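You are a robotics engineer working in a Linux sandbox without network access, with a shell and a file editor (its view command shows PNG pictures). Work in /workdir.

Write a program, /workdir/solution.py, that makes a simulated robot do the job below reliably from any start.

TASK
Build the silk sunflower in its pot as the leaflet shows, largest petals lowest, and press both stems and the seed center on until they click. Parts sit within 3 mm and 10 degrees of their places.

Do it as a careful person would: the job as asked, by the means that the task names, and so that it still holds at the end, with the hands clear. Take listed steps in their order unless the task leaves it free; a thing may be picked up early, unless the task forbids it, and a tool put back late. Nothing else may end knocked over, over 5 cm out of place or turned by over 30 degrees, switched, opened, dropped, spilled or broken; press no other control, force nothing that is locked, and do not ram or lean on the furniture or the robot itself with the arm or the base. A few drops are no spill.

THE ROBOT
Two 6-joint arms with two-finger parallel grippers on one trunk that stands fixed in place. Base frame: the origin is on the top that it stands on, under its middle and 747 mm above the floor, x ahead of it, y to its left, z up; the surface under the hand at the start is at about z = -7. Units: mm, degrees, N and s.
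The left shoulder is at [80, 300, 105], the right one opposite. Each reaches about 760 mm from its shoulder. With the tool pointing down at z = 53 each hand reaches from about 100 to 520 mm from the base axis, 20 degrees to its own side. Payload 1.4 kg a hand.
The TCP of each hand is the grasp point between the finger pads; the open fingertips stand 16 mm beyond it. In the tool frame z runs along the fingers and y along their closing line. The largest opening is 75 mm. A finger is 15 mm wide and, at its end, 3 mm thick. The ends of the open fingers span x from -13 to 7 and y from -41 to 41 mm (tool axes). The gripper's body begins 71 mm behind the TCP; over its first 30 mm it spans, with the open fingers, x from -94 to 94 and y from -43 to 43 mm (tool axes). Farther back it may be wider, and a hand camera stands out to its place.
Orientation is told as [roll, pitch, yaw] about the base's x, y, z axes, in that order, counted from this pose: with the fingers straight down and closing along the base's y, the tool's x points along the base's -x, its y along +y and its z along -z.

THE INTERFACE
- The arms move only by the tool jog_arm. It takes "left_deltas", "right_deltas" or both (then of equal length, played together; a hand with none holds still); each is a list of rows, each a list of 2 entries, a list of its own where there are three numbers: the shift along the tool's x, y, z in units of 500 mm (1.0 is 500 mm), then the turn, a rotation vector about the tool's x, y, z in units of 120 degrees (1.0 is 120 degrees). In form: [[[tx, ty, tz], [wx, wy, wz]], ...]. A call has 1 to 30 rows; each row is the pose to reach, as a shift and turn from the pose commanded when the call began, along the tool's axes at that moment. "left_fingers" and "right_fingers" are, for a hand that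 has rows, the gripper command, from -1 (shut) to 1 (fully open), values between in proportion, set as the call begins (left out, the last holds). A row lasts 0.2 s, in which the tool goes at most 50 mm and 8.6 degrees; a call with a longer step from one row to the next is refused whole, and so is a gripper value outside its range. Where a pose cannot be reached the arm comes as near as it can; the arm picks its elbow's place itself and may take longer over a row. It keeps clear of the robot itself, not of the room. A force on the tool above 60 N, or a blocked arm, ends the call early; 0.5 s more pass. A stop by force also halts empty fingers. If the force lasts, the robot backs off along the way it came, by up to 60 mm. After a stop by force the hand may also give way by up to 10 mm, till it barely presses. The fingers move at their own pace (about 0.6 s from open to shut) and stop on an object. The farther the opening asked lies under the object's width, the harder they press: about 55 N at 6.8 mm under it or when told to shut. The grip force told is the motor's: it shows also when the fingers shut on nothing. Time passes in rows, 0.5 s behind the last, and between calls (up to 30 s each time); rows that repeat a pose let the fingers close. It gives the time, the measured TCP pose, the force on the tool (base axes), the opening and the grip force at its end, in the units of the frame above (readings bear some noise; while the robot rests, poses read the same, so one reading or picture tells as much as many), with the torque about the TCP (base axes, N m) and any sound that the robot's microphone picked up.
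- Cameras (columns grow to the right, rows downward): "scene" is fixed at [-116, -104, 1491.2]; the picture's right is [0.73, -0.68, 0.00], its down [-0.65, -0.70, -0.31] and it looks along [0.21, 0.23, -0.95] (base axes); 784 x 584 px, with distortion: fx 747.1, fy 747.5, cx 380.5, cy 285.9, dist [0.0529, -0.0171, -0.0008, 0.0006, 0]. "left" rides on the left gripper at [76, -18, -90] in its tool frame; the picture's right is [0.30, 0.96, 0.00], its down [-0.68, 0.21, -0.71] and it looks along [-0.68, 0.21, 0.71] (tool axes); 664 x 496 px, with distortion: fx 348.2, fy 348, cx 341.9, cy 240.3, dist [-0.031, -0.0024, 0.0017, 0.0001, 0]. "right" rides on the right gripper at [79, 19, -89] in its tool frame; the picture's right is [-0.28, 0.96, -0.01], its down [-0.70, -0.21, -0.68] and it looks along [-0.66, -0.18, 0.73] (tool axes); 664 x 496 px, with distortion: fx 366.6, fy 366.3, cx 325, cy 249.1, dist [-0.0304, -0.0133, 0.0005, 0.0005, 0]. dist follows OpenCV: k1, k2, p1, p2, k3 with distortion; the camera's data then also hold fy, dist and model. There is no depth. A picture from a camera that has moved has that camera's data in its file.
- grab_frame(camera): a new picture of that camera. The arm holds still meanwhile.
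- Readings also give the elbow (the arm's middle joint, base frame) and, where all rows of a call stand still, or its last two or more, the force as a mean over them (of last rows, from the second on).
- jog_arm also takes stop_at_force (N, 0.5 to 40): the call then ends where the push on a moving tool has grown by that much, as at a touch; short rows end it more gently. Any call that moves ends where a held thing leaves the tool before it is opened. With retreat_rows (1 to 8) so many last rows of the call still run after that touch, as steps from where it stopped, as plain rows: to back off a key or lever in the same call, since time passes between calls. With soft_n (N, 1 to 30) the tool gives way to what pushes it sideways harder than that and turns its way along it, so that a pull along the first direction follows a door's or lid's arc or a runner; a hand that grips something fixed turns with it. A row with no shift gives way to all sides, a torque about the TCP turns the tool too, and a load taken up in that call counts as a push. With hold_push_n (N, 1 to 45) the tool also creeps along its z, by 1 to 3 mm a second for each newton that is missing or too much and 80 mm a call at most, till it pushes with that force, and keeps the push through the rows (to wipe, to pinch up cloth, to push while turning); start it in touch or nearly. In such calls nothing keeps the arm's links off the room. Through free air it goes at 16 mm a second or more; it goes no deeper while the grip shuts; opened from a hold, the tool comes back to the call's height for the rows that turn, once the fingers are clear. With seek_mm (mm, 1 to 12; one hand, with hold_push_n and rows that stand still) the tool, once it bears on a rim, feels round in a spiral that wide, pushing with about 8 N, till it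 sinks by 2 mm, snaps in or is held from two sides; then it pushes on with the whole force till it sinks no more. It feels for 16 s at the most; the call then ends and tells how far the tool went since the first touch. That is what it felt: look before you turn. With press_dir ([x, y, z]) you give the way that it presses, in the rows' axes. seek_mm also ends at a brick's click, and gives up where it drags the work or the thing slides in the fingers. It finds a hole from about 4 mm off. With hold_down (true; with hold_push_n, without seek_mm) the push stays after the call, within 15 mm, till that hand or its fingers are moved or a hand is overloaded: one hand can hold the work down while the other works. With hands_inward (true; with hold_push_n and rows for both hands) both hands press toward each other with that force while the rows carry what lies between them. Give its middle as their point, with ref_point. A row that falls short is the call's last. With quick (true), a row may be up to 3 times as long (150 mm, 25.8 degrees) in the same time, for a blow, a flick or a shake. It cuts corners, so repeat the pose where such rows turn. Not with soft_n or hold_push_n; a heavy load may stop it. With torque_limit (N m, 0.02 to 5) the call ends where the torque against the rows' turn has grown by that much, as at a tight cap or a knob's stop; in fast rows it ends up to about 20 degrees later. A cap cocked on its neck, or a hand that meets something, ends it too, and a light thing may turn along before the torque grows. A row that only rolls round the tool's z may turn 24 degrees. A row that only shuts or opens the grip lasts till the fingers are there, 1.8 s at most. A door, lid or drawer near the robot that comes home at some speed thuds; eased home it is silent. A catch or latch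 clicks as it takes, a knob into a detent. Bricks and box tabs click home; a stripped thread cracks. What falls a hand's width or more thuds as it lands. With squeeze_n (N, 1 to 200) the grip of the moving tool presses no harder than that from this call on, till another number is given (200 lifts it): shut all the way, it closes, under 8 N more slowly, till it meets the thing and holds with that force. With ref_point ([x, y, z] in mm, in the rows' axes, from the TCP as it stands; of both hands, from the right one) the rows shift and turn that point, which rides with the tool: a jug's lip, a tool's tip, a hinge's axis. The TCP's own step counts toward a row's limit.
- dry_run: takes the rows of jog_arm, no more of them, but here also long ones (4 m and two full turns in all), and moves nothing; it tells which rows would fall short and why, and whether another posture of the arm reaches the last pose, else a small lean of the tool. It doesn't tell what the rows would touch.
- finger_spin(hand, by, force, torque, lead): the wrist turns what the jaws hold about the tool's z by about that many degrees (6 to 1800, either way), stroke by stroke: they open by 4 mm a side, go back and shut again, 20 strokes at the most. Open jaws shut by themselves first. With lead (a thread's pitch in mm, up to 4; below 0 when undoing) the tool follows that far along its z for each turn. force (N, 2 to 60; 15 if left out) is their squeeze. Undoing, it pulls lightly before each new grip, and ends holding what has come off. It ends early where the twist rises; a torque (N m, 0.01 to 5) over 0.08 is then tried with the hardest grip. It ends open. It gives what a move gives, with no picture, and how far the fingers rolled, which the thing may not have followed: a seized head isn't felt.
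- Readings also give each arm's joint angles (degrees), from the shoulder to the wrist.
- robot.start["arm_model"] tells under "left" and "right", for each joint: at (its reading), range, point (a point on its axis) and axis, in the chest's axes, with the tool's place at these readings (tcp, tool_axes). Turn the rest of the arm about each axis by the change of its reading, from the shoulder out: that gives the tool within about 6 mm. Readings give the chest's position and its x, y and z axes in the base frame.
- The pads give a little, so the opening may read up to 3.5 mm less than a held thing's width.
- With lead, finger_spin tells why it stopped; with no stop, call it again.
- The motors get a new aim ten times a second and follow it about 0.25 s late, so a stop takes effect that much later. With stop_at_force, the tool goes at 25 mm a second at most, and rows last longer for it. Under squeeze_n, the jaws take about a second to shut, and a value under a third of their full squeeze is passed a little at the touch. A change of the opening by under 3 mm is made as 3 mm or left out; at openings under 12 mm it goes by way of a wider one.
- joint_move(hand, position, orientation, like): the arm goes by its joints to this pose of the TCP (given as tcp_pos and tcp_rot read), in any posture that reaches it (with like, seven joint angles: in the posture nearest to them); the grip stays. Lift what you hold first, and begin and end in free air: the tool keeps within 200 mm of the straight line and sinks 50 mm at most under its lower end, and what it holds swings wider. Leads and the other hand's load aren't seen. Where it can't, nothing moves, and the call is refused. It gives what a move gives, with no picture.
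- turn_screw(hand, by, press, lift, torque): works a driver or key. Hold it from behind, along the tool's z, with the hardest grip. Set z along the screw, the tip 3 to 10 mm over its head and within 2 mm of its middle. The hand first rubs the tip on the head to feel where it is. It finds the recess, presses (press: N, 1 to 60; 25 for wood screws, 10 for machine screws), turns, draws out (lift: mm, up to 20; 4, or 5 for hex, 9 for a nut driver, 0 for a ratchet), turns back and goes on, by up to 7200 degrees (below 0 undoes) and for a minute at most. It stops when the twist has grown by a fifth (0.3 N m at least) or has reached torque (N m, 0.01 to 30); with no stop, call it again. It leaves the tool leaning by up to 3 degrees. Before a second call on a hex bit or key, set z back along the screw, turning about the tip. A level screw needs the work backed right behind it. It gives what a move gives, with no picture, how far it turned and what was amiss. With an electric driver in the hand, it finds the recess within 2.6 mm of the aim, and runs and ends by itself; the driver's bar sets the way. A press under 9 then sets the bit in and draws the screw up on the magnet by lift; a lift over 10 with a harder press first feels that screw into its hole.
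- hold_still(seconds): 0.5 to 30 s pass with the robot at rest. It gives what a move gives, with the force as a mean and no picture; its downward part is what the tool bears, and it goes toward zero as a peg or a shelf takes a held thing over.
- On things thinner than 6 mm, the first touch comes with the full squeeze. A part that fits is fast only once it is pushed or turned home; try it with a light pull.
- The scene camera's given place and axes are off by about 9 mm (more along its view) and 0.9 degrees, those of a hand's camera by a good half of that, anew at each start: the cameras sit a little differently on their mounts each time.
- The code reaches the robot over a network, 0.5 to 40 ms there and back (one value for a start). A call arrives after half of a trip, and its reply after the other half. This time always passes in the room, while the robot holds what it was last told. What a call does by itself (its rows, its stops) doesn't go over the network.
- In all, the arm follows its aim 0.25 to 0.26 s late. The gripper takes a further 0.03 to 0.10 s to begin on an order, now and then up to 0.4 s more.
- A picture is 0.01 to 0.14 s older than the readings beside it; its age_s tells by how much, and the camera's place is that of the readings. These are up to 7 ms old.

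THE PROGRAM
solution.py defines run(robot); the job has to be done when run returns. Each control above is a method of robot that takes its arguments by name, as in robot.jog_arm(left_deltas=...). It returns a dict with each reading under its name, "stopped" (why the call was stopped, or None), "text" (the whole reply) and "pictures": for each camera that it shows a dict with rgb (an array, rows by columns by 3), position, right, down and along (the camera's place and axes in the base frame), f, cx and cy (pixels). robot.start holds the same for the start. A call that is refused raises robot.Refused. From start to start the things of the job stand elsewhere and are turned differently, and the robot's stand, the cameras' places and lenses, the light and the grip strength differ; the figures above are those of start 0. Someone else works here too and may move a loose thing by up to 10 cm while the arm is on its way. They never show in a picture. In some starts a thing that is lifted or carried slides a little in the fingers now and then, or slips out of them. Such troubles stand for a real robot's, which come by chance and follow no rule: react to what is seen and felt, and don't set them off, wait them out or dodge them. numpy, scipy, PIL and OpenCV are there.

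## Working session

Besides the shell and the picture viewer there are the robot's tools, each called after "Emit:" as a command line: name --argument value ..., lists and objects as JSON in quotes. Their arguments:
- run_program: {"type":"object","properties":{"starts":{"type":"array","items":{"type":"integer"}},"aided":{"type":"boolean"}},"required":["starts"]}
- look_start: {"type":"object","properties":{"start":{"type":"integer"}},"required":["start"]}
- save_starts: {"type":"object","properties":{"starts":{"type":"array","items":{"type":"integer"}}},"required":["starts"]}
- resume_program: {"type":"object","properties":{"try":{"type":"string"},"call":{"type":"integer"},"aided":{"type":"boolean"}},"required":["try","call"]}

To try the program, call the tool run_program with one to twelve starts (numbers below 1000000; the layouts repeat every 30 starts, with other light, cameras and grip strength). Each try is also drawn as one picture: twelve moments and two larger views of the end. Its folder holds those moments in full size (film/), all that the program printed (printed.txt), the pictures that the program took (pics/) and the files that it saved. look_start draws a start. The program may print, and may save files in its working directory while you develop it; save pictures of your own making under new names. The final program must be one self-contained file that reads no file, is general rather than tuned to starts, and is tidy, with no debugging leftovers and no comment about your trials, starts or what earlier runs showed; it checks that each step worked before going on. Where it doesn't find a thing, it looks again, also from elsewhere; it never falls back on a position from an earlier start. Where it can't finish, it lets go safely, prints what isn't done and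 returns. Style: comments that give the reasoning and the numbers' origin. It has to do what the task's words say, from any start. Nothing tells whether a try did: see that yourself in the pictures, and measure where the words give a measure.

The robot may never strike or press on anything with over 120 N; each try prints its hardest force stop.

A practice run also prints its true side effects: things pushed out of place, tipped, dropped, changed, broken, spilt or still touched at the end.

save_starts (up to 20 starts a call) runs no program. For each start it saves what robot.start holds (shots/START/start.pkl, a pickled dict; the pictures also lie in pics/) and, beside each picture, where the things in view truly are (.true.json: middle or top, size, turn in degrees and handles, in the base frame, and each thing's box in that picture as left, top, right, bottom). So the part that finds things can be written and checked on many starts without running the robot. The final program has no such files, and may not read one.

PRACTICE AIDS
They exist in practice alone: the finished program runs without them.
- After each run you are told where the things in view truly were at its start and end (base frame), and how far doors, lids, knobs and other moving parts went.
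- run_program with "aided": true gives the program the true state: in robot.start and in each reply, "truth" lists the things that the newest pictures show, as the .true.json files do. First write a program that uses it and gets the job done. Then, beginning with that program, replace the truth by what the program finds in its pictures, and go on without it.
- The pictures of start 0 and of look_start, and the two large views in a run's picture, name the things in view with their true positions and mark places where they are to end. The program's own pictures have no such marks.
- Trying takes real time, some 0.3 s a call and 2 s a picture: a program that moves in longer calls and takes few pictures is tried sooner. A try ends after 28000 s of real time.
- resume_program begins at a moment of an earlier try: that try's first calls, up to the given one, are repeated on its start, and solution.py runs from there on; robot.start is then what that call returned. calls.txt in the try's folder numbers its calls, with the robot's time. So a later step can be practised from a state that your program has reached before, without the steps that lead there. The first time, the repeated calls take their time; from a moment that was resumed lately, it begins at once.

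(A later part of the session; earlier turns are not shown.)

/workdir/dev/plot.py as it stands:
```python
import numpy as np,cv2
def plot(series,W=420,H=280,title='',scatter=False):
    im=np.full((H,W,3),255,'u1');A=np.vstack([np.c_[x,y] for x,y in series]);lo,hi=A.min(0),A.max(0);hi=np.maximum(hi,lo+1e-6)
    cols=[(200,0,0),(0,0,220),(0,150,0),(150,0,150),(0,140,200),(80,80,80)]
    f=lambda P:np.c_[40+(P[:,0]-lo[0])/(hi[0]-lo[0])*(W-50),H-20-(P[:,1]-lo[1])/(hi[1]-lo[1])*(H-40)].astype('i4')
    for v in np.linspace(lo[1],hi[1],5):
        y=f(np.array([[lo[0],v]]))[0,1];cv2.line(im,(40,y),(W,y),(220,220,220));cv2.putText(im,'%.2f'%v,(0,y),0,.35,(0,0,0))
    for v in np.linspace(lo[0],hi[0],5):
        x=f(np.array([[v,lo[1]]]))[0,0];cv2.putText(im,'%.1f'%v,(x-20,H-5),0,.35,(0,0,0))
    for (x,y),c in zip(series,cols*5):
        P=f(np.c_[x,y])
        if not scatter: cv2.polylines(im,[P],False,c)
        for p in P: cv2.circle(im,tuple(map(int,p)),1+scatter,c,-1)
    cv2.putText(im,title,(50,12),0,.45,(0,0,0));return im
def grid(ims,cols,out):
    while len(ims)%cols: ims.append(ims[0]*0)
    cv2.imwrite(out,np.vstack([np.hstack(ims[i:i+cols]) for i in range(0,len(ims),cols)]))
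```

```bash
cd /workdir && cat dev/devkit.py dev/off.py dev/e9.py dev/ed.py dev/build.sh; cat viz/feas.txt | cut -c1-200 | head -70; ls runs | tail; df -h . | tail -1
```

```text
import pickle, json, time, os, traceback
DEBUG = {}
import builtins
def note(*a):
    with open('notes.txt','a') as f: builtins.print(*a,file=f)
class Tap:
    """records every call"""
    def __init__(s, robot): s.r=robot; s.start=robot.start; s.Refused=robot.Refused; s.n=0; s.tag=''; s.log=[('start',{},robot.start,'')]; s.truth={}
    def __getattr__(s, name):
        f=getattr(s.r,name)
        def call(**kw):
            rep=f(**kw); s.n+=1; s.log.append((name,kw,{k:v for k,v in rep.items() if k!='pictures'},s.tag))
            extra=[l for l in rep['text'].split('\n') if name=='jog_arm' and not l.startswith(('t:','left_','right_','chest','left joints','right joints'))]
            if extra: print('   [%d]'%s.n,extra)
            return rep
        return call
KK={'planter':'POT','lower':'LOWER','upper':'UPPER','bow':'BOW','silk leaf':'LEAF','calyx':'CALYX','large':'LARGE','middle':'MIDDLE','small':'SMALL','seed':'SEED'}
def truth_refind(rig,th,shift):
    for a in rig.arms: rig.use(a)
    T=rig.robot.grab_frame(camera='scene')['truth'];k=th.kind;s=rig.scale;c=[]
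    for t in T:
        if any(n in t['name'] and globals()[v] is k for n,v in KK.items()):
            R=turn([0,0,t['yaw']]);c.append((at_height(t['centre'],th.p[2])-(40*s*R[:,0] if k is LEAF else -15.5*s*R[:,1] if k is BOW else 0)+shift*[1,1,0],R))
    th.p,th.R=min(c,key=lambda x:norm(x[0]-th.p))
def truth_things(rig):
    T=rig.robot.start['truth']; pot=[t for t in T if 'planter' in t['name']][0];rig.table=pot['foot_top_z'][0]+2;s=pot['size'][0]/100
    K={'planter':POT,'lower':LOWER,'upper':UPPER,'bow':BOW,'silk leaf':LEAF,'calyx':CALYX,'large':LARGE,'middle':MIDDLE,'small':SMALL,'seed':SEED}
    for t in T:
        c=np.array(t['centre']);sz=np.array(t['size']);R=turn([0,0,t['yaw']])
        if t['name']=='leaflet':
            rig.fixed['leaflet']=Box(c-R[:,1]*32,R@turn([-27,0,0]),[sz[0]/2+15,20,sz[2]*.57]);rig.fixed['back']=Box(c+R[:,1]*32,R@turn([27,0,0]),[sz[0]/2+15,20,sz[2]*.57])
        elif t['name']=='stem block': rig.loose.append(Thing(BLOCK,at_height(c,rig.table+34*s),R,s))
        for n,k in K.items():
            if n in t['name']:
                p=at_height(c,rig.table+k.tall*s)-(40*s*R[:,0] if k is LEAF else -15.5*s*R[:,1] if k is BOW else 0)
                (rig.flower if k is POT else rig.loose).append(Thing(k,p,R,s))
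def overlay(v,model,f,half=None,k=3,size=240,centre=None):
    R=f.R*f.scale;c=v.pixels(f.p if centre is None else centre);half=half or size/k/2;k=size/half/2
    M=np.array([[-k,0,size/2+k*c[0]],[0,-k,size/2+k*c[1]]]) if v.arm else np.array([[k,0,size/2-k*c[0]],[0,k,size/2-k*c[1]]])
    im=cv2.warpAffine(np.ascontiguousarray(v.rgb[...,::-1]),M,(size,size),flags=cv2.INTER_CUBIC);im=(255*(im/255.)**.8).astype('u1')
    for e in model.edges(np.linalg.solve(R,v.place-f.p)):
        if not len(e.points): continue
        e=e.keep(v.shows(f.p+e.points@R.T))
        if not len(e.points): continue
        px,n=e.drawn(v,f.p,R);w,s=nearest_edges(v,px,n,e.tint,2.)
        for a,g in zip(px,s):
            a=M@np.r_[a,1];cv2.circle(im,(int(a[0]*16),int(a[1]*16)),10,(255,255,255) if g>.25 else (255,0,255),-1,shift=4)
    cv2.putText(im,' '.join('%.2f'%s for s in f.shares),(2,12),0,.4,(0,0,255))
    return im
def hook(robot):
    """log fits and views"""
    G=globals();G['print']=lambda *a:(builtins.print(*a),note(*a));fm=G['fit_model'];DEBUG.update(ims=[],views=[],fits=[])
    def fit(model,views,p,R,scale,spread,*a,**k):
        f=fm(model,views,p,R,scale,spread,*a,**k);v=views[-1];low=max(model.lowest,model.profile[-1,1]);big=max(model.profile[:,0].max()*1.5,-low*.65,20)
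        im=overlay(v,model,f,half=big*v.zoom(f.p),centre=f.p+f.R[:,2]*low/2,size=200);cv2.putText(im,'%d:%d'%(len(DEBUG['ims']),robot.n),(2,196),0,.4,(0,0,255));DEBUG['ims'].append(im)
        DEBUG['fits'].append((robot.n,[x.index for x in views],p,R,scale,spread,a,k,model.profile,model.lowest))
        note('      fit#%d [%d]'%(len(DEBUG['ims'])-1,robot.n),'shares',np.round(f.shares,2),'moved',(f.p-p).round(2),'turn',turn_of(R.T@f.R).round(1),'scale %.3f'%f.scale);return f
    G['fit_model']=fit;init=View.__init__
    def vinit(s,picture,arm=None):
        init(s,picture,arm);s.index=len(DEBUG['views']);cv2.imwrite('v%03d.png'%s.index,s.rgb[...,::-1]);DEBUG['views'].append(dict(picture={k:v for k,v in picture.items() if k!='rgb'},arm=arm and arm.name,play=arm and s.play,width=arm and s.width,call=robot.n,tag=robot.tag))
    View.__init__=vinit;sp=G['spot']
    def spot2(view,*a):
        L=sp(view,*a)
        note('   spot v%d %s'%(view.index,view.arm.name[0] if view.arm else 'S'),' '.join('%s(%.0f,%.0f)%.2f/%.1f'%(t.thing.kind.name[:5],*t.thing.p[:2],t.score,t.whole) for t in L));return L
    G['spot']=spot2
def dump(robot,rig):
    pickle.dump(dict(log=robot.log,views=DEBUG['views'],fits=DEBUG['fits'],cal=[(a.offset,a.tilt,a.sag,a.mount) for a in rig.arms],specks=DEBUG.get('specks')),open('dump.pkl','wb'))
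    ims=DEBUG['ims']
    for k in range(0,len(ims),48):
        x=ims[k:k+48];x+=[x[0]*0]*(-len(x)%8);cv2.imwrite('fits%d.jpg'%(k//48),np.vstack([np.hstack(x[i:i+8]) for i in range(0,len(x),8)]))
"""offline helpers: load the sources and replay a log"""
import glob,sys,os,types
sys.path.insert(0,'/workdir/dev')
for f in ['/workdir/dev/devkit.py']+sorted(glob.glob('/workdir/dev/src/[1-8]*.py')): exec(compile(open(f).read(),f,'exec'))
from plot import plot,grid
np.set_printoptions(suppress=True,precision=2,linewidth=220)
def replay(run):
    log=pickle.load(open(run+'/log.pkl','rb'))
    rig=Rig(types.SimpleNamespace(start=log[0][2])); views=[]
    for k,(name,kw,rep,tag) in enumerate(log):
        if name=='grab_frame':
            c=kw['camera'];v=View(rep['pictures'][c],None if c=='scene' else rig.arms[list(SIDES).index(c)]);v.tag=tag;v.call=k;v.truth=rep.get('truth');views.append(v)
            if c!='scene': v.fused=v.arm.reading.copy()
        elif 'left_tcp_pos' in rep:
            rig.note(rep)
            for a in rig.arms:
                if a.name+'_deltas' in kw:
                    p0,R0=a.command;poses=[(p0+R0@np.array(t)*500,R0@turn(np.array(w)*120)) for t,w in kw[a.name+'_deltas']]
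                    J=inverse(a.side,*map(np.array,zip(*poses)))
                    for q in J: a.play=np.where(np.abs(J[-1]-q)>1.5,PLAY*np.sign(q-J[-1]),a.play)
                    p,R=poses[-1];p1,R1=forward(a.side,a.reading);a.command=p+.1*(p1-p),turn(.1*turn_of(R1@R.T))@R
    return rig,views,log

def cached(run):
    """replayed and calibrated old-format run"""
    f=run+'/cal.pkl';rig,V,log=replay(run)
    if os.path.exists(f): st=pickle.load(open(f,'rb'))
    else:
        pts=calibrate(rig.arms,[v for v in V if v.tag=='cal']);print(run,np.median(DEBUG['err']).round(3),DEBUG['x'][:,12:].ravel())
        st=[(a.offset,a.tilt,a.sag,a.mount) for a in rig.arms],pts;pickle.dump(st,open(f,'wb'))
    for a,x in zip(rig.arms,st[0]): a.offset,a.tilt,a.sag,a.mount=x
    for v in V:
        if v.arm: v.relocate()
    rig.specks=st[1]
    return rig,V,log[0][2]['truth']
RUNS=[os.path.dirname(f) for f in sorted(glob.glob('/workdir/runs/01[01]*/ba.pkl'))]

def load(run):
    d=pickle.load(open(run+'/dump.pkl','rb'));rig=Rig(types.SimpleNamespace(start=d['log'][0][2]));V=[]
    for a,x in zip(rig.arms,d['cal']): a.offset,a.tilt,a.sag,a.mount=x
    for r in d['views']:
        a=r['arm'] and rig.arms[list(SIDES).index(r['arm'])]
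        if a: a.play,a.width=r['play'],r['width']
        v=View(dict(r['picture'],rgb=cv2.imread(run+'/v%03d.png'%len(V))[...,::-1]),a);v.index=len(V);v.tag,v.call=r['tag'],r['call'];V.append(v)
    return rig,V,d

def track(run,first,last,spot=(0,0,10),step=1):
    """print the tool's way between two calls"""
    rig,V,d=load(run)
    for a in rig.arms: a.play=np.zeros(6)
    for k,(name,kw,rep,tag) in enumerate(d['log']):
        if 'left_tcp_pos' not in rep or k==0: continue
        rig.note(rep)
        for a in rig.arms:
            if a.name+'_deltas' in kw:
                p0,R0=a.command;t,w=kw[a.name+'_deltas'][-1];a.command=p0+R0@np.array(t)*500,R0@turn(np.array(w)*120)
                if len(kw[a.name+'_deltas'])>8:
                    (p,R),(p1,R1)=a.command,forward(a.side,a.reading);a.command=p+.1*(p1-p),turn(.1*turn_of(R1@R.T))@R
                if first<=k<=last and k%step==0: print(k,a.name[0],a.point(np.array(spot,float)).round(1),'lag',a.lag.round(1),'F',a.force,'w',a.width)

def show(run,calls,out='viz/a.jpg',cols=3,k=.8,cam=None):
    """pictures taken at these calls (or in ranges), upright"""
    d=pickle.load(open(run+'/dump.pkl','rb'));ims=[]
    for i,r in enumerate(d['views']):
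        if any(r['call']==c if np.isscalar(c) else c[0]<=r['call']<=c[1] for c in calls):
            im=cv2.imread(run+'/v%03d.png'%i);im=np.ascontiguousarray(im[::-1,::-1]) if r['arm'] else cv2.resize(im,(664,496))
            cv2.putText(im,'%s %d'%(run[-7:],r['call']),(4,20),0,.7,(0,0,255),2);ims.append(cv2.resize(im,None,fx=k,fy=k,interpolation=cv2.INTER_AREA))
    return ims
def sheet(ims,cols=3,out='viz/a.jpg'):
    ims=list(ims)+[ims[0]*0]*(-len(ims)%cols);cv2.imwrite(out,np.vstack([np.hstack(ims[i:i+cols]) for i in range(0,len(ims),cols)]))
def run(robot):
    np.set_printoptions(suppress=True,precision=2,linewidth=200)
    robot=Tap(robot);hook(robot); rig=Rig(robot)
    try:
        build(rig)
        for a in rig.arms: rig.retire(a)
        print('DONE cpu %.0f'%time.process_time())
    except Exception: traceback.print_exc(limit=-2)
    finally: dump(robot,rig)
import glob
def sub(f,a,b,n=1):
    f=f if '/' in f else glob.glob('/workdir/dev/src/%s*'%f)[0]
    s=open(f).read();assert a in s,(f,a);open(f,'w').write(s.replace(a,b,n))
def cut(f,a,b,new):
    """replace from a up to (not including) b; b None = to the end"""
    f=f if '/' in f else glob.glob('/workdir/dev/src/%s*'%f)[0]
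    s=open(f).read();i=s.index(a);j=len(s) if b is None else s.index(b,i+1);open(f,'w').write(s[:i]+new+s[j:])
#!/bin/bash
cd /workdir; cat dev/devkit.py dev/src/[1-8]*.py $1 > solution.py
 4 [179.  -5.] 320 r8.0/15 r5.8/35 r6.7/20 l6.0/35 l7.3/25 l6.9/30 l6.4/35 l6.6/35 l6.9/30 r6.9/30 [] 18s
 5 [288. 319.] 340 l7.7/15 l0.2/50 l7.7/15 l6.8/15 l6.9/30 l6.9/30 l6.6/35 l6.3/35 l5.9/45 l4.8/30 [] 17s
 6 [168. 143.] 320 r7.6/20 r5.9/35 l4.9/10 l7.8/15 r6.6/35 l6.6/35 l5.5/40 l6.2/40 l6.1/35 r6.0/35 [] 19s
 7 [295. 157.] 260 l8.0/15 r0.1/40 r6.7/30 l7.5/15 r5.7/40 l7.3/25 l7.0/30 l6.5/30 l6.6/35 l7.0/25 [] 17s
 8 [150. -92.] 200 r7.9/15 r7.1/20 l7.2/20 r6.9/15 l6.9/30 l6.2/40 r6.1/40 l6.1/35 r6.2/40 r3.4/45 [] 17s
 9 [299. 207.] 220 l8.0/15 l6.9/20 r6.2/40 l6.0/25 l7.3/25 l6.9/30 l6.6/35 l6.2/35 l6.9/30 l6.6/30 [] 35s
10 [316.  76.] 340 l7.9/15 r4.9/45 l7.6/15 r6.0/25 r6.9/30 l7.3/25 l6.5/30 l6.9/30 l7.3/25 r6.2/35 [] 32s
11 [298. -79.] 340 r8.0/15 r4.0/10 l7.1/20 r7.1/15 r7.3/25 l6.9/30 r6.8/30 l6.6/35 r7.2/25 r7.3/25 [] 24s
12 [175.  70.] 140 r8.0/15 r2.0/25 l7.2/15 r7.3/20 l7.3/25 l6.9/30 l6.5/35 l6.6/35 l6.9/30 r6.7/30 [] 22s
13 [321.  51.] 340 l8.0/15    X    l7.8/15 r5.8/35 l7.1/25 l6.9/30 r6.6/35 l6.8/30 l6.9/30 r6.5/35 [] 24s
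14 [264. 260.] 320 l7.7/15 l6.2/30 l7.1/20 l8.0/15 l6.9/30 l6.6/35 l6.3/40 l5.8/35 l6.6/35 l3.2/35 [] 19s
15 [153.  45.] 240 l8.0/15 r7.2/15 r5.3/45 l5.5/40 l7.0/25 l6.9/30 l6.1/35 l6.3/35 l7.0/30 r6.9/30 [] 19s
16 [270. 147.] 300 l7.9/15 r6.0/35 r6.5/30 l6.7/25 l7.2/25 l6.9/30 l6.0/35 l6.0/35 l6.9/30 l6.7/30 [] 19s
17 [324. 226.] 340 l7.9/15 l5.8/35 l7.9/15 l7.1/15 l7.3/25 l6.8/25 l6.9/30 l6.9/30 l7.1/25 l7.3/25 [] 17s
18 [274. 163.] 260 l8.0/15 r5.9/30 r6.9/30 r6.1/30 l7.1/25 l6.9/30 l6.3/35 l6.6/35 l6.9/30 l6.1/30 [] 15s
19 [226. -13.] 300 r8.0/15 r7.2/15 r5.9/30 l3.9/45 l7.3/25 l6.9/30 l6.9/30 l6.9/30 l7.3/25 r7.3/25 [] 31s
20 [184. 193.] 120 l7.1/20 r6.1/35 r6.2/30 r5.4/45 r6.2/40 l6.3/40 l5.1/45 l5.9/45 l6.3/40 r6.0/40 [] 17s
21 [273.  26.] 160 r8.0/15 r5.6/35 r7.6/15 r6.1/30 r7.3/25 l7.0/25 l6.9/30 l6.9/30 l7.2/25 l7.3/25 [] 18s
22 [319. 160.] 100 l8.0/15 r5.5/40 l6.9/30 r5.8/35 l7.1/25 l6.9/30 l5.5/35 l6.4/35 l6.9/30 l6.9/30 [] 18s
23 [302. 201.] 280 l8.0/15 r5.9/40 l5.1/10 l7.4/20 l7.3/25 l6.9/30 l6.2/35 l6.6/30 l6.9/30 l6.7/30 [] 18s
24 [ 263. -206.] 340 r7.9/15 r7.5/15 r7.5/15 r6.6/15 r6.9/30 r6.8/30 r6.2/40 r1.4/50 r6.1/30 r4.0/45 [] 14s
25 [322. 280.] 340 l7.9/15 l7.1/15 l7.5/15 l7.5/15 l7.3/25 l6.9/30 l6.6/35 l6.6/35 l6.6/35 l6.9/30 [] 16s
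26 [ 118. -110.] 280 l7.6/20    X    r7.2/20 r7.1/15 l6.9/30 l6.9/30 l6.6/35 l6.6/35 l5.9/40 r2.6/45 [] 14s
27 [147. -41.] 120 r8.0/15 r7.5/15 l7.9/15 l7.4/20 r7.3/25 l6.9/30 r6.6/35 l6.6/30 l6.9/30 r3.2/45 [] 16s
28 [293. 108.]  60 l8.0/15 r7.2/25 l3.5/35 r7.0/25 l7.0/25 l6.9/30 l6.6/35 l6.6/35 l7.0/30 l7.0/30 [] 16s
29 [334. 105.] 100 l7.9/15 r6.4/30 l5.1/15 l7.6/15 r5.4/40 l6.9/30 l6.6/35 l6.4/30 l6.9/30 l6.9/30 [] 18s
019_start28
019_start3
019_start6
019_start8
020_start24
020_start28
021_start2
021_start24
021_start28
021_start3
/dev/vda        252G  3.1G   79G   4% /
```

```bash
cd /workdir && ls runs/021_start24 | head -30; grep -v "spot v" runs/021_start24/notes.txt | cut -c1-170 | sed -n 1,400p | awk 'NR>40' | head -170
```

```text
calls.txt
dump.pkl
film
film.png
fits0.jpg
fits1.jpg
fits2.jpg
fits3.jpg
fits4.jpg
notes.txt
pics
printed.txt
solution.py
v000.png
v001.png
v002.png
v003.png
v004.png
v005.png
v006.png
v007.png
v008.png
v009.png
v010.png
v011.png
v012.png
v013.png
v014.png
v015.png
v016.png
      fit#40 [104] shares [0.99] moved [2.94 2.87 0.12] turn [ 0.2 -0.3 -0. ] scale 1.041
      fit#41 [106] shares [0.96] moved [ 3.56 -0.99 -0.63] turn [ 0.3 -0.2 -0. ] scale 1.041
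      fit#42 [108] shares [0.91 0.98] moved [-0.85  1.65  0.74] turn [ 0.3 -0.2  0. ] scale 1.041
lower stem right score 7.9 lean 15 yaw -0
      fit#43 [110] shares [1.] moved [-0.09 -0.01 -0.02] turn [-0.  0.  0.] scale 1.041
      fit#44 [121] shares [0.98] moved [ 0.11 -0.2  -0.15] turn [-0. -0.  0.] scale 1.041
      fit#45 [136] shares [0.92] moved [0.51 0.4  0.21] turn [ 0.3  0.8 -0. ] scale 1.041
      fit#46 [136] shares [0.93] moved [ 1.98  0.01 -0.4 ] turn [ 0.4  1.4 -0. ] scale 1.041
      fit#47 [136] shares [0.93] moved [-4.96 -0.24 -0.41] turn [ 0.5 -6.4  0. ] scale 1.041
      fit#48 [136] shares [0.66] moved [ 5.79  0.19 -0.79] turn [-0.2  4.7  0. ] scale 1.041
      fit#49 [136] shares [0.58] moved [ 0.26 -0.08  2.05] turn [ 0.5 -6.3  0. ] scale 1.041
      fit#50 [136] shares [0.51] moved [ 3.78  0.21 -3.24] turn [-0.   7.6  0. ] scale 1.041
      fit#51 [138] shares [0.96] moved [-0.24  0.13  0.72] turn [ 0.2  0.  -0. ] scale 1.041
      fit#52 [140] shares [0.96 0.98] moved [ 0.1   0.16 -0.18] turn [ 0.3 -0.  -0. ] scale 1.041
      fit#53 [142] shares [1.] moved [0.15 0.28 0.14] turn [-0.1  0.2  0. ] scale 1.041
      fit#54 [142] shares [1.] moved [ 0.94  0.54 -0.29] turn [-0.1  0.5  0. ] scale 1.041
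      fit#55 [142] shares [0.76] moved [3.08 1.72 3.49] turn [ 0.4  1.  -0. ] scale 1.041
      fit#56 [142] shares [1.] moved [6.89 4.21 0.91] turn [-0.1  8.2  0. ] scale 1.041
      fit#57 [142] shares [0.72] moved [-0.39 -0.42  2.1 ] turn [ 0.1 -7.2  0. ] scale 1.041
      fit#58 [142] shares [0.71] moved [10.44  6.63  2.07] turn [-0.8 12.3  0. ] scale 1.041
   entered [0. 0. 0.] [-0.  -0.1 -4.5] 159
   down [1.5 0.1 1.2] [0.4 0.2 3.5] clicks 0
   press 4.0 [ 0.7 -0.1  4.3] [ 1.  -0.1  1. ] 0
   press 7.0 [0.2 0.  8.1] [1.  0.  0.9] 0
   press 10.0 [-1.5 -1.5 10.5] [ 0.9 -0.1  0.8] 0
   press 13.0 [ 1.   1.4 12.5] [ 0.6 -0.3  0.5] 0
   press 16.0 [ 1.4  0.4 16.7] [ 0.5 -0.5  0.1] 0
   press 19.0 [ 1.4  0.6 19.8] [ 0.5 -0.9 -0.1] 0
   press 22.0 [ 2.  -0.2 20.2] [-0.7 -1.6 -2.3] 0
   press 25.0 [ 1.4  0.  24.3] [-2.1 -2.3 -3.7] 0
   [183] ['heard: snap']
   press 28.0 [ 2.9  0.8 26.8] [-2.2 -2.6 -4.6] 1
      fit#59 [188] shares [0.99] moved [ 0.92  0.73 -0.24] turn [ 0.3 -0.   0. ] scale 1.041
      fit#60 [190] shares [0.98 0.96] moved [-0.31 -0.16  0.03] turn [ 0.2 -0.1  0. ] scale 1.041
lower stem: -0.4 mm high, 0 degrees askew, leans 0 [1.3 0.2] 190
      fit#61 [192] shares [0.84] moved [-2.31 -1.31 -0.36] turn [-0.1 -0.1  0. ] scale 1.041
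      fit#62 [194] shares [0.85 0.88] moved [ 1.44 -0.51 -1.31] turn [ 0.1 -0.1 -0. ] scale 1.041
bow right score 7.2 lean 20 yaw -34
      fit#63 [196] shares [0.84] moved [-0.16 -0.17  0.1 ] turn [ 0. -0. -0.] scale 1.041
      fit#64 [206] shares [0.81] moved [0.01 0.38 0.13] turn [0. 0. 0.] scale 1.041
      fit#65 [209] shares [0.87] moved [1.2  0.25 0.96] turn [-0.7 -0.  -0. ] scale 1.041
      fit#66 [209] shares [0.87] moved [ 1.57 -0.17  0.63] turn [-0.6  0.1  0. ] scale 1.041
      fit#67 [209] shares [0.86] moved [1.01 0.2  0.66] turn [-0.6 -7.8 -0. ] scale 1.041
      fit#68 [209] shares [0.87] moved [ 2.13 -0.55  0.69] turn [-0.6  8.   0. ] scale 1.041
      fit#69 [209] shares [0.41] moved [ 2.69 -1.49 -0.78] turn [ 0.5 -5.   0. ] scale 1.041
      fit#70 [209] shares [0.87] moved [ 2.83 -1.01  0.91] turn [-0.6 17.9  0. ] scale 1.041
      fit#71 [211] shares [0.96] moved [ 0.02  0.37 -0.39] turn [ 0.  0. -0.] scale 1.041
      fit#72 [213] shares [0.97 0.98] moved [-0.03 -0.43  0.29] turn [ 0.3 -0.1 -0. ] scale 1.041
      fit#73 [215] shares [0.87] moved [ 0.04 -0.01 -0.04] turn [-0.2 -0.1 -0. ] scale 1.041
      fit#74 [215] shares [0.87] moved [ 0.08 -0.03 -0.07] turn [-0.2 -0.2 -0. ] scale 1.041
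      fit#75 [215] shares [0.87] moved [-0.58  0.09 -0.06] turn [-0.2 -8.  -0. ] scale 1.041
      fit#76 [215] shares [0.87] moved [ 0.74 -0.15  0.02] turn [-0.2  7.7  0. ] scale 1.041
      fit#77 [215] shares [0.39] moved [ 1.31 -0.34 -0.77] turn [ 0.4 -2.8  0. ] scale 1.041
      fit#78 [215] shares [0.87] moved [ 1.53 -0.3   0.27] turn [-0.2 17.5  0. ] scale 1.041
   entered [0. 0. 0.] [-0.2 -0.4 -6. ] 232
   entered [0. 0. 0.] [-0.2 -0.2 -5.3] 242
   down [ 0.9 -0.2  0.3] [1.9 0.9 2.8] clicks 0
      fit#79 [265] shares [0.74] moved [-2.97 -4.28  0.22] turn [ 0.1  0.1 -0. ] scale 1.041
      fit#80 [267] shares [0.74 0.6 ] moved [ 0.08 -0.35 -0.34] turn [ 0.2 -0.1  0. ] scale 1.041
bow: 0.1 mm high, 4 degrees askew, leans 0 [-2.6 -5.2] 267
      fit#81 [269] shares [0.98] moved [-2.63  1.    0.02] turn [ 0.1 -0.1 -0. ] scale 1.041
      fit#82 [271] shares [0.97 1.  ] moved [-0.21 -0.36 -0.49] turn [ 0.1 -0.1 -0. ] scale 1.041
leaf right score 7.7 lean 15 yaw -3
      fit#83 [273] shares [1.] moved [-0.24 -0.11  0.01] turn [ 0. -0. -0.] scale 1.041
      fit#84 [291] shares [0.99] moved [-0.1  -0.31  0.05] turn [ 0. -0. -0.] scale 1.041
      fit#85 [294] shares [0.98] moved [0.24 0.67 0.3 ] turn [ 0.  -0.1 -0. ] scale 1.041
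      fit#86 [294] shares [0.98] moved [0.47 0.58 0.13] turn [ 0.1 -0.1  0. ] scale 1.041
      fit#87 [294] shares [0.98] moved [-0.63  0.63  0.19] turn [ 0.1 -8.   0. ] scale 1.041
      fit#88 [294] shares [0.98] moved [1.56 0.53 0.23] turn [ 0.1  7.8 -0. ] scale 1.041
      fit#89 [294] shares [0.67] moved [ 1.79 -0.49 -3.18] turn [  0.6 -10.    0. ] scale 1.041
      fit#90 [294] shares [0.41] moved [ 1.5  -0.38 -0.57] turn [-0.5  2.9  0. ] scale 1.041
      fit#91 [296] shares [0.98] moved [0.61 0.2  0.15] turn [-0.1  0.   0. ] scale 1.041
      fit#92 [298] shares [1. 1.] moved [ 0.05  0.02 -0.  ] turn [ 0.1 -0.1  0. ] scale 1.041
      fit#93 [300] shares [0.98] moved [-0.05  0.01  0.02] turn [-0.1 -0.   0. ] scale 1.041
      fit#94 [300] shares [0.98] moved [-0.07  0.01  0.03] turn [-0.1 -0.   0. ] scale 1.041
      fit#95 [300] shares [0.98] moved [-1.14 -0.26  0.06] turn [-0.1 -7.9 -0. ] scale 1.041
      fit#96 [300] shares [0.98] moved [0.99 0.28 0.17] turn [-0.1  7.9  0. ] scale 1.041
      fit#97 [300] shares [0.73] moved [ 1.35 -0.61 -2.99] turn [ 0.5 -9.9  0. ] scale 1.041
      fit#98 [300] shares [0.98] moved [2.3  0.61 0.55] turn [-0.2 17.7  0. ] scale 1.041
   entered [0. 0. 0.] [ 0.2 -0.6 -4.4] 316
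   entered [0. 0. 0.] [ 0.7  1.3 -4.9] 327
   down [0.6 0.6 0.1] [2.  1.9 1.2] clicks 0
      fit#99 [343] shares [0.71] moved [-2.1   0.06  2.56] turn [-0.4 -1.5 -0. ] scale 1.041
      fit#100 [345] shares [0.78 0.71] moved [ 3.88 -0.1  -1.63] turn [-1.9  6.1  0. ] scale 1.041
leaf: 1.1 mm high, -1 degrees askew, leans 6 [2.3 0.6] 345
      fit#101 [347] shares [0.96] moved [-1.16  1.9  -0.51] turn [ 0.1  0.1 -0. ] scale 1.041
      fit#102 [349] shares [0.95 1.  ] moved [ 0.34  0.12 -0.21] turn [ 0.2  0.  -0. ] scale 1.041
leaf right score 6.1 lean 25 yaw 75
      fit#103 [351] shares [0.98] moved [-1.43  0.04 -0.12] turn [-0.1  0.  -0. ] scale 1.041
      fit#104 [360] shares [0.9] moved [ 0.25 -0.44 -0.1 ] turn [-0.  0. -0.] scale 1.041
      fit#105 [363] shares [0.82] moved [-0.62 -0.06 -0.14] turn [ 0.2 -0.3  0. ] scale 1.041
      fit#106 [363] shares [0.83] moved [-0.56 -0.   -0.18] turn [ 0.2 -0.2  0. ] scale 1.041
      fit#107 [363] shares [0.55] moved [ 0.25  0.84 -1.76] turn [ 0.4 -2.1  0. ] scale 1.041
      fit#108 [363] shares [0.83] moved [-0.28  1.06 -0.07] turn [ 0.2  7.6 -0. ] scale 1.041
      fit#109 [363] shares [0.38] moved [-0.04 -0.15  2.75] turn [ 0.3 -1.6  0. ] scale 1.041
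      fit#110 [363] shares [0.25] moved [-0.26  0.27  0.93] turn [ 0.  -2.6  0. ] scale 1.041
      fit#111 [365] shares [0.98] moved [-1.91  0.09 -0.1 ] turn [-0.   0.1 -0. ] scale 1.041
      fit#112 [367] shares [0.98 0.75] moved [ 0.05 -0.01  0.18] turn [ 0.   0.1 -0. ] scale 1.041
      fit#113 [369] shares [0.81] moved [-0.2   0.23  0.22] turn [ 0.1  0.4 -0. ] scale 1.041
      fit#114 [369] shares [0.83] moved [-0.54  0.45  0.41] turn [ 0.1  0.5 -0. ] scale 1.041
      fit#115 [369] shares [0.53] moved [ 0.16 -0.55 -1.23] turn [ 0.5 -1.7  0. ] scale 1.041
      fit#116 [369] shares [0.83] moved [ 0.47 -0.04  0.49] turn [ 0.1  8.4 -0. ] scale 1.041
      fit#117 [369] shares [0.39] moved [-0.11  0.08  3.03] turn [ 0.3 -1.2  0. ] scale 1.041
      fit#118 [369] shares [0.51] moved [-0.9   1.46  3.14] turn [-0.8 10.2  0. ] scale 1.041
   entered [0. 0. 0.] [ 0.   0.2 -4.8] 387
   entered [0. 0. 0.] [ 1.1 -0.5 -4.7] 397
   down [0.8 0.7 0.3] [0.1 0.1 6. ] clicks 0
      fit#119 [416] shares [0.61] moved [-2.96 -1.27  2.12] turn [0.7 0.5 0. ] scale 1.041
      fit#120 [418] shares [0.55 0.61] moved [ 2.01  0.19 -1.38] turn [-0.5  1.6  0. ] scale 1.041
leaf: 0.9 mm high, -1 degrees askew, leans 2 [-0.6 -0.8] 418
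      fit#121 [420] shares [0.98] moved [ 1.84  3.06 -0.01] turn [ 0.4 -0.5  0. ] scale 1.041
      fit#122 [422] shares [0.98 0.97] moved [ 0.48 -0.11  0.08] turn [ 0.3 -0.2  0. ] scale 1.041
upper stem right score 7.0 lean 30 yaw -0
      fit#123 [424] shares [1.] moved [0.2  0.28 0.04] turn [ 0. -0.  0.] scale 1.041
      fit#124 [434] shares [0.97] moved [ 0.18  0.07 -0.06] turn [-0. -0.  0.] scale 1.041
      fit#125 [449] shares [1.] moved [ 0.3   0.65 -0.11] turn [-0.1  0.1  0. ] scale 1.041
      fit#126 [449] shares [1.] moved [ 2.74  0.18 -0.73] turn [ 0.   1.2 -0. ] scale 1.041
      fit#127 [449] shares [1.] moved [-2.39 -0.02 -0.39] turn [ 0.1 -5.8  0. ] scale 1.041
      fit#128 [449] shares [1.] moved [ 8.    0.39 -0.25] turn [-0.1  8.2  0. ] scale 1.041
      fit#129 [449] shares [1.] moved [-7.72 -0.29  1.16] turn [  0.3 -14.    0. ] scale 1.041
      fit#130 [449] shares [0.98] moved [13.93  0.64  1.16] turn [-0.3 16.2  0. ] scale 1.041
      fit#131 [451] shares [0.98] moved [ 1.36  1.58 -0.58] turn [-0. -0. -0.] scale 1.041
      fit#132 [453] shares [0.95 0.78] moved [-0.14 -0.61  0.49] turn [-0. -0.  0.] scale 1.041
      fit#133 [455] shares [0.97] moved [ 0.02  0.14 -0.01] turn [-0.1  0.   0. ] scale 1.041
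      fit#134 [455] shares [0.96] moved [0.62 0.3  0.03] turn [-0.   0.5  0. ] scale 1.041
      fit#135 [455] shares [0.96] moved [-3.75 -1.79  0.29] turn [ 0.1 -6.3  0. ] scale 1.041
      fit#136 [455] shares [0.96] moved [5.06 2.4  0.37] turn [-0.2  7.   0. ] scale 1.041
      fit#137 [455] shares [0.97] moved [-7.08 -3.47  1.27] turn [  0.1 -13.7   0. ] scale 1.041
      fit#138 [455] shares [1.] moved [7.84 3.88 0.56] turn [-0.6 12.2  0. ] scale 1.041
   entered [0. 0. 0.] [-0.1  0.3 -4.8] 477
   down [1.2 0.6 0.3] [0.9 1.7 4.5] clicks 0
   press 4.0 [-1.2  0.7  4.5] [0.7 0.2 0.1] 0
   press 7.0 [0.4 1.3 7.8] [ 0.9 -0.4 -0.1] 0
   press 10.0 [ 0.4  1.7 10.3] [ 0.8 -1.2 -0.7] 0
   press 13.0 [ 0.8  1.  12.6] [-0.1 -1.6 -2.8] 0
   press 16.0 [-1.2  1.3 15.8] [-0.6 -2.6 -3.2] 0
   press 19.0 [-1.1  0.8 17.4] [-1.  -2.9 -3.5] 0
   press 22.0 [-0.7  1.1 19.9] [-2.1 -4.3 -5.6] 0
   press 25.0 [-0.1  0.3 24.1] [-2.3 -4.6 -5.8] 0
   press 28.0 [-1.1  2.3 26.1] [-2.  -4.8 -6.1] 0
   [498] ['heard: snap']
   press 31.0 [-1.1  1.9 29.2] [-2.5 -5.6 -7.2] 1
      fit#139 [503] shares [0.99] moved [-0.88  0.19  0.34] turn [0.1 0.  0. ] scale 1.041
      fit#140 [505] shares [0.99 0.99] moved [-0.53  0.03 -0.02] turn [ 0.1 -0.   0. ] scale 1.041
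upper stem: -0.7 mm high, 0 degrees askew, leans 0 [ 1.3 -1.2] 505
      fit#141 [507] shares [0.98] moved [ 0.69  1.48 -0.01] turn [ 0.1 -0.1 -0. ] scale 1.041
      fit#142 [509] shares [0.98 0.94] moved [ 0.54  0.21 -0.18] turn [ 0.2 -0.2  0. ] scale 1.041
calyx right score 6.6 lean 35 yaw 30
      fit#143 [511] shares [0.98] moved [-0.17  0.07 -0.06] turn [ 0. -0.  0.] scale 1.041
      fit#144 [523] shares [0.92] moved [ 0.08 -0.08 -0.05] turn [-0. -0. -0.] scale 1.041
      fit#145 [526] shares [0.93] moved [0.22 1.6  0.86] turn [ 0.  -0.2  0. ] scale 1.041
      fit#146 [526] shares [0.94] moved [ 4.33  2.79 -0.34] turn [ 0.2 -0.5  0. ] scale 1.041
      fit#147 [526] shares [0.45] moved [2.98 1.92 0.03] turn [ 0.1  1.8 -0. ] scale 1.041
      fit#148 [526] shares [0.38] moved [2.81 1.74 1.78] turn [-0.2  0.5  0. ] scale 1.041
      fit#149 [526] shares [0.93] moved [ 6.79  4.26 -1.16] turn [ 1.1  8.1 -0. ] scale 1.041
      fit#150 [526] shares [0.32] moved [1.13 0.62 9.14] turn [-0.2 -3.1 -0. ] scale 1.041
      fit#151 [529] shares [0.97] moved [ 0.47  0.84 -0.14] turn [0.1 0.1 0. ] scale 1.041
      fit#152 [531] shares [0.97 1.  ] moved [-0.84 -0.31 -0.28] turn [0.3 0.1 0. ] scale 1.041
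      fit#153 [533] shares [0.91] moved [ 0.13  0.07 -0.04] turn [-0.4 -0.3 -0. ] scale 1.041
      fit#154 [533] shares [0.91] moved [ 0.19  0.02 -0.05] turn [-0.5 -0.3 -0. ] scale 1.041
      fit#155 [533] shares [0.51] moved [6.72 3.26 5.21] turn [ 0.2 -2.5  0. ] scale 1.041
      fit#156 [533] shares [0.47] moved [1.62 0.78 3.69] turn [-0.2 -1.  -0. ] scale 1.041
      fit#157 [533] shares [0.89] moved [6.07 2.97 2.87] turn [ 0.3 -1.   0. ] scale 1.041
      fit#158 [533] shares [0.47] moved [ 7.27  3.53 11.17] turn [-0.2 -5.4 -0. ] scale 1.041
   entered [0. 0. 0.] [ 0.3 -0.3 -7.2] 552
   down [ 0.7 -0.6 -0.3] [0.9 1.2 2.5] clicks 0
      fit#159 [573] shares [0.78] moved [-1.73 -1.2   1.55] turn [ 1.1 -0.3  0. ] scale 1.041
      fit#160 [575] shares [0.73 0.76] moved [ 4.02  1.4  -2.25] turn [ 1.7 -0.4  0. ] scale 1.041
calyx: -1.0 mm high, 0 degrees askew, leans 2 [ 2.6 -0.4] 575
      fit#161 [577] shares [0.99] moved [ 2.58 -0.67 -0.14] turn [ 0.3 -0.2  0. ] scale 1.041
```

```bash
cd /workdir && grep -v "spot v" runs/021_start24/notes.txt | cut -c1-150 | sed 's/ scale 1.041//' | awk 'NR>210' | head -70; cat > /tmp/a.py <<'E'
exec(open('/workdir/dev/off.py').read())
im=cv2.imread('runs/021_start24/fits3.jpg');cv2.imwrite('viz/a.jpg',im[400:])
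E
python3 /tmp/a.py
```

```text
      fit#162 [579] shares [0.99 1.  ] moved [ 0.09  1.05 -0.49] turn [ 0.4 -0.3  0. ]
large petal ring right score 6.3 lean 40 yaw 50
      fit#163 [581] shares [0.89] moved [-0.65  1.18  0.17] turn [ 0. -0. -0.]
      fit#164 [592] shares [0.72] moved [ 0.07 -0.1   0.32] turn [-0. -0.  0.]
      fit#165 [595] shares [0.61] moved [0.19 1.17 0.55] turn [-1.1 -0.6 -0. ]
      fit#166 [595] shares [0.62] moved [ 2.2   2.68 -0.02] turn [-0.7 -0.8 -0. ]
      fit#167 [595] shares [0.62] moved [ 4.58  5.89 -2.53] turn [ 0.2 -0.7  0. ]
      fit#168 [595] shares [0.59] moved [-0.47 -0.51  2.65] turn [ 0.2 -1.4  0. ]
      fit#169 [595] shares [0.73] moved [ 4.3   5.17 -2.82] turn [ 0.6  2.4 -0. ]
      fit#170 [595] shares [0.48] moved [2.16 2.55 1.25] turn [-0.2  2.   0. ]
The large petal ring slid in the fingers.
      fit#171 [598] shares [0.99] moved [ 0.53 -0.02 -0.49] turn [ 0.  -0.1 -0. ]
      fit#172 [600] shares [0.99 0.99] moved [0.36 0.97 0.14] turn [ 0.1 -0.  -0. ]
      fit#173 [602] shares [0.53] moved [ 0.15  0.24 -0.04] turn [-0.1  0.5  0. ]
      fit#174 [602] shares [0.51] moved [-0.94 -0.11  0.31] turn [ 0.6 -2.7  0. ]
      fit#175 [602] shares [0.77] moved [-5.24 -0.56  0.54] turn [ 1.2 -6.   0. ]
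      fit#176 [602] shares [0.68] moved [-1.86 -0.35  0.92] turn [ 0.6 -7.5  0. ]
      fit#177 [602] shares [0.61] moved [-11.12  -1.3    1.2 ] turn [-0.2 -3.9 -0. ]
      fit#178 [602] shares [0.7] moved [-1.27 -0.29  1.09] turn [ 0.6  2.4 -0. ]
The large petal ring slid in the fingers.
      fit#179 [604] shares [0.74] moved [-0.08 -0.24 -0.06] turn [ 0.5 -0.1 -0. ]
      fit#180 [604] shares [0.75] moved [-1.34 -0.16 -0.28] turn [ 0.6 -0.5  0. ]
      fit#181 [604] shares [0.6] moved [-5.9  -0.55 -2.03] turn [ 1.  -4.2  0. ]
      fit#182 [604] shares [0.4] moved [ 3.47  0.35 -0.81] turn [ 0.2  0.5 -0. ]
      fit#183 [604] shares [0.59] moved [-7.12 -0.7   0.79] turn [ 0.  -5.3  0. ]
      fit#184 [604] shares [0.78] moved [2.65 0.21 0.63] turn [-0.1 -0.8 -0. ]
   entered [0. 0. 0.] [ 0.7  0.3 -4.8] 623
   down [ 3.2  1.1 38.9] [-0.5  1.1  7.4] clicks 0
      fit#185 [633] shares [0.32] moved [ -5.14  -2.72 -12.02] turn [-2.   1.1  0. ]
      fit#186 [635] shares [0.45] moved [-0.67  2.46  6.  ] turn [ 0.1 -2.9 -0. ]
      fit#187 [637] shares [0.45 0.27] moved [ 0.74 -0.2   0.02] turn [ 0.6 -0.8  0. ]
      fit#188 [639] shares [0.32 0.22] moved [-1.48  5.16  4.27] turn [-1.9  4.2  0. ]
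Trouble: the large petal ring is not where it was 639
      fit#189 [641] shares [0.34] moved [ -4.49  -4.84 -18.29] turn [-7.   2.5  0. ]
      fit#190 [643] shares [0.42] moved [ 3.7   6.81 13.07] turn [-4.7 -7.7  0. ]
      fit#191 [645] shares [0.18] moved [  7.93  -7.64 -12.72] turn [-1.4  0.  -0. ]
Trouble: the large petal ring is not where it was 645
      fit#192 [647] shares [0.4] moved [-3.72  4.62 10.04] turn [ 0.6  0.4 -0. ]
      fit#193 [649] shares [0.34] moved [  6.58 -13.13 -17.58] turn [-2.1  2.3 -0. ]
      fit#194 [651] shares [0.36] moved [-1.   -5.83 12.41] turn [ 2.2 -0.8  0. ]
Trouble: the large petal ring is not where it was 651
      fit#195 [653] shares [0.25] moved [ -5.01   2.21 -12.73] turn [-0.1  0.6 -0. ]
      fit#196 [655] shares [0.31] moved [ 7.78 13.78 20.99] turn [ 2.7 -8.4 -0. ]
      fit#197 [657] shares [0.51] moved [  4.01  11.13 -13.31] turn [0.1 3.  0. ]
      fit#198 [659] shares [0.46 0.36] moved [0.07 0.55 2.07] turn [ 1.2  0.1 -0. ]
Trouble: the large petal ring is not where it was 659
      fit#199 [661] shares [0.35] moved [-2.06  3.13  1.3 ] turn [ 0.3  2.4 -0. ]
      fit#200 [663] shares [0.31] moved [-0.85 -1.7   3.89] turn [ 2.  -0.5  0. ]
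      fit#201 [665] shares [0.46] moved [ -2.44 -14.13 -21.42] turn [-4.7  2.9 -0. ]
      fit#202 [667] shares [0.56 0.61] moved [-1.54 -1.42  0.46] turn [-4.9 -1.6  0. ]
large petal ring: 11.2 mm high, 0 degrees askew, leans 5 [ 1.9 -1.2] 667
```

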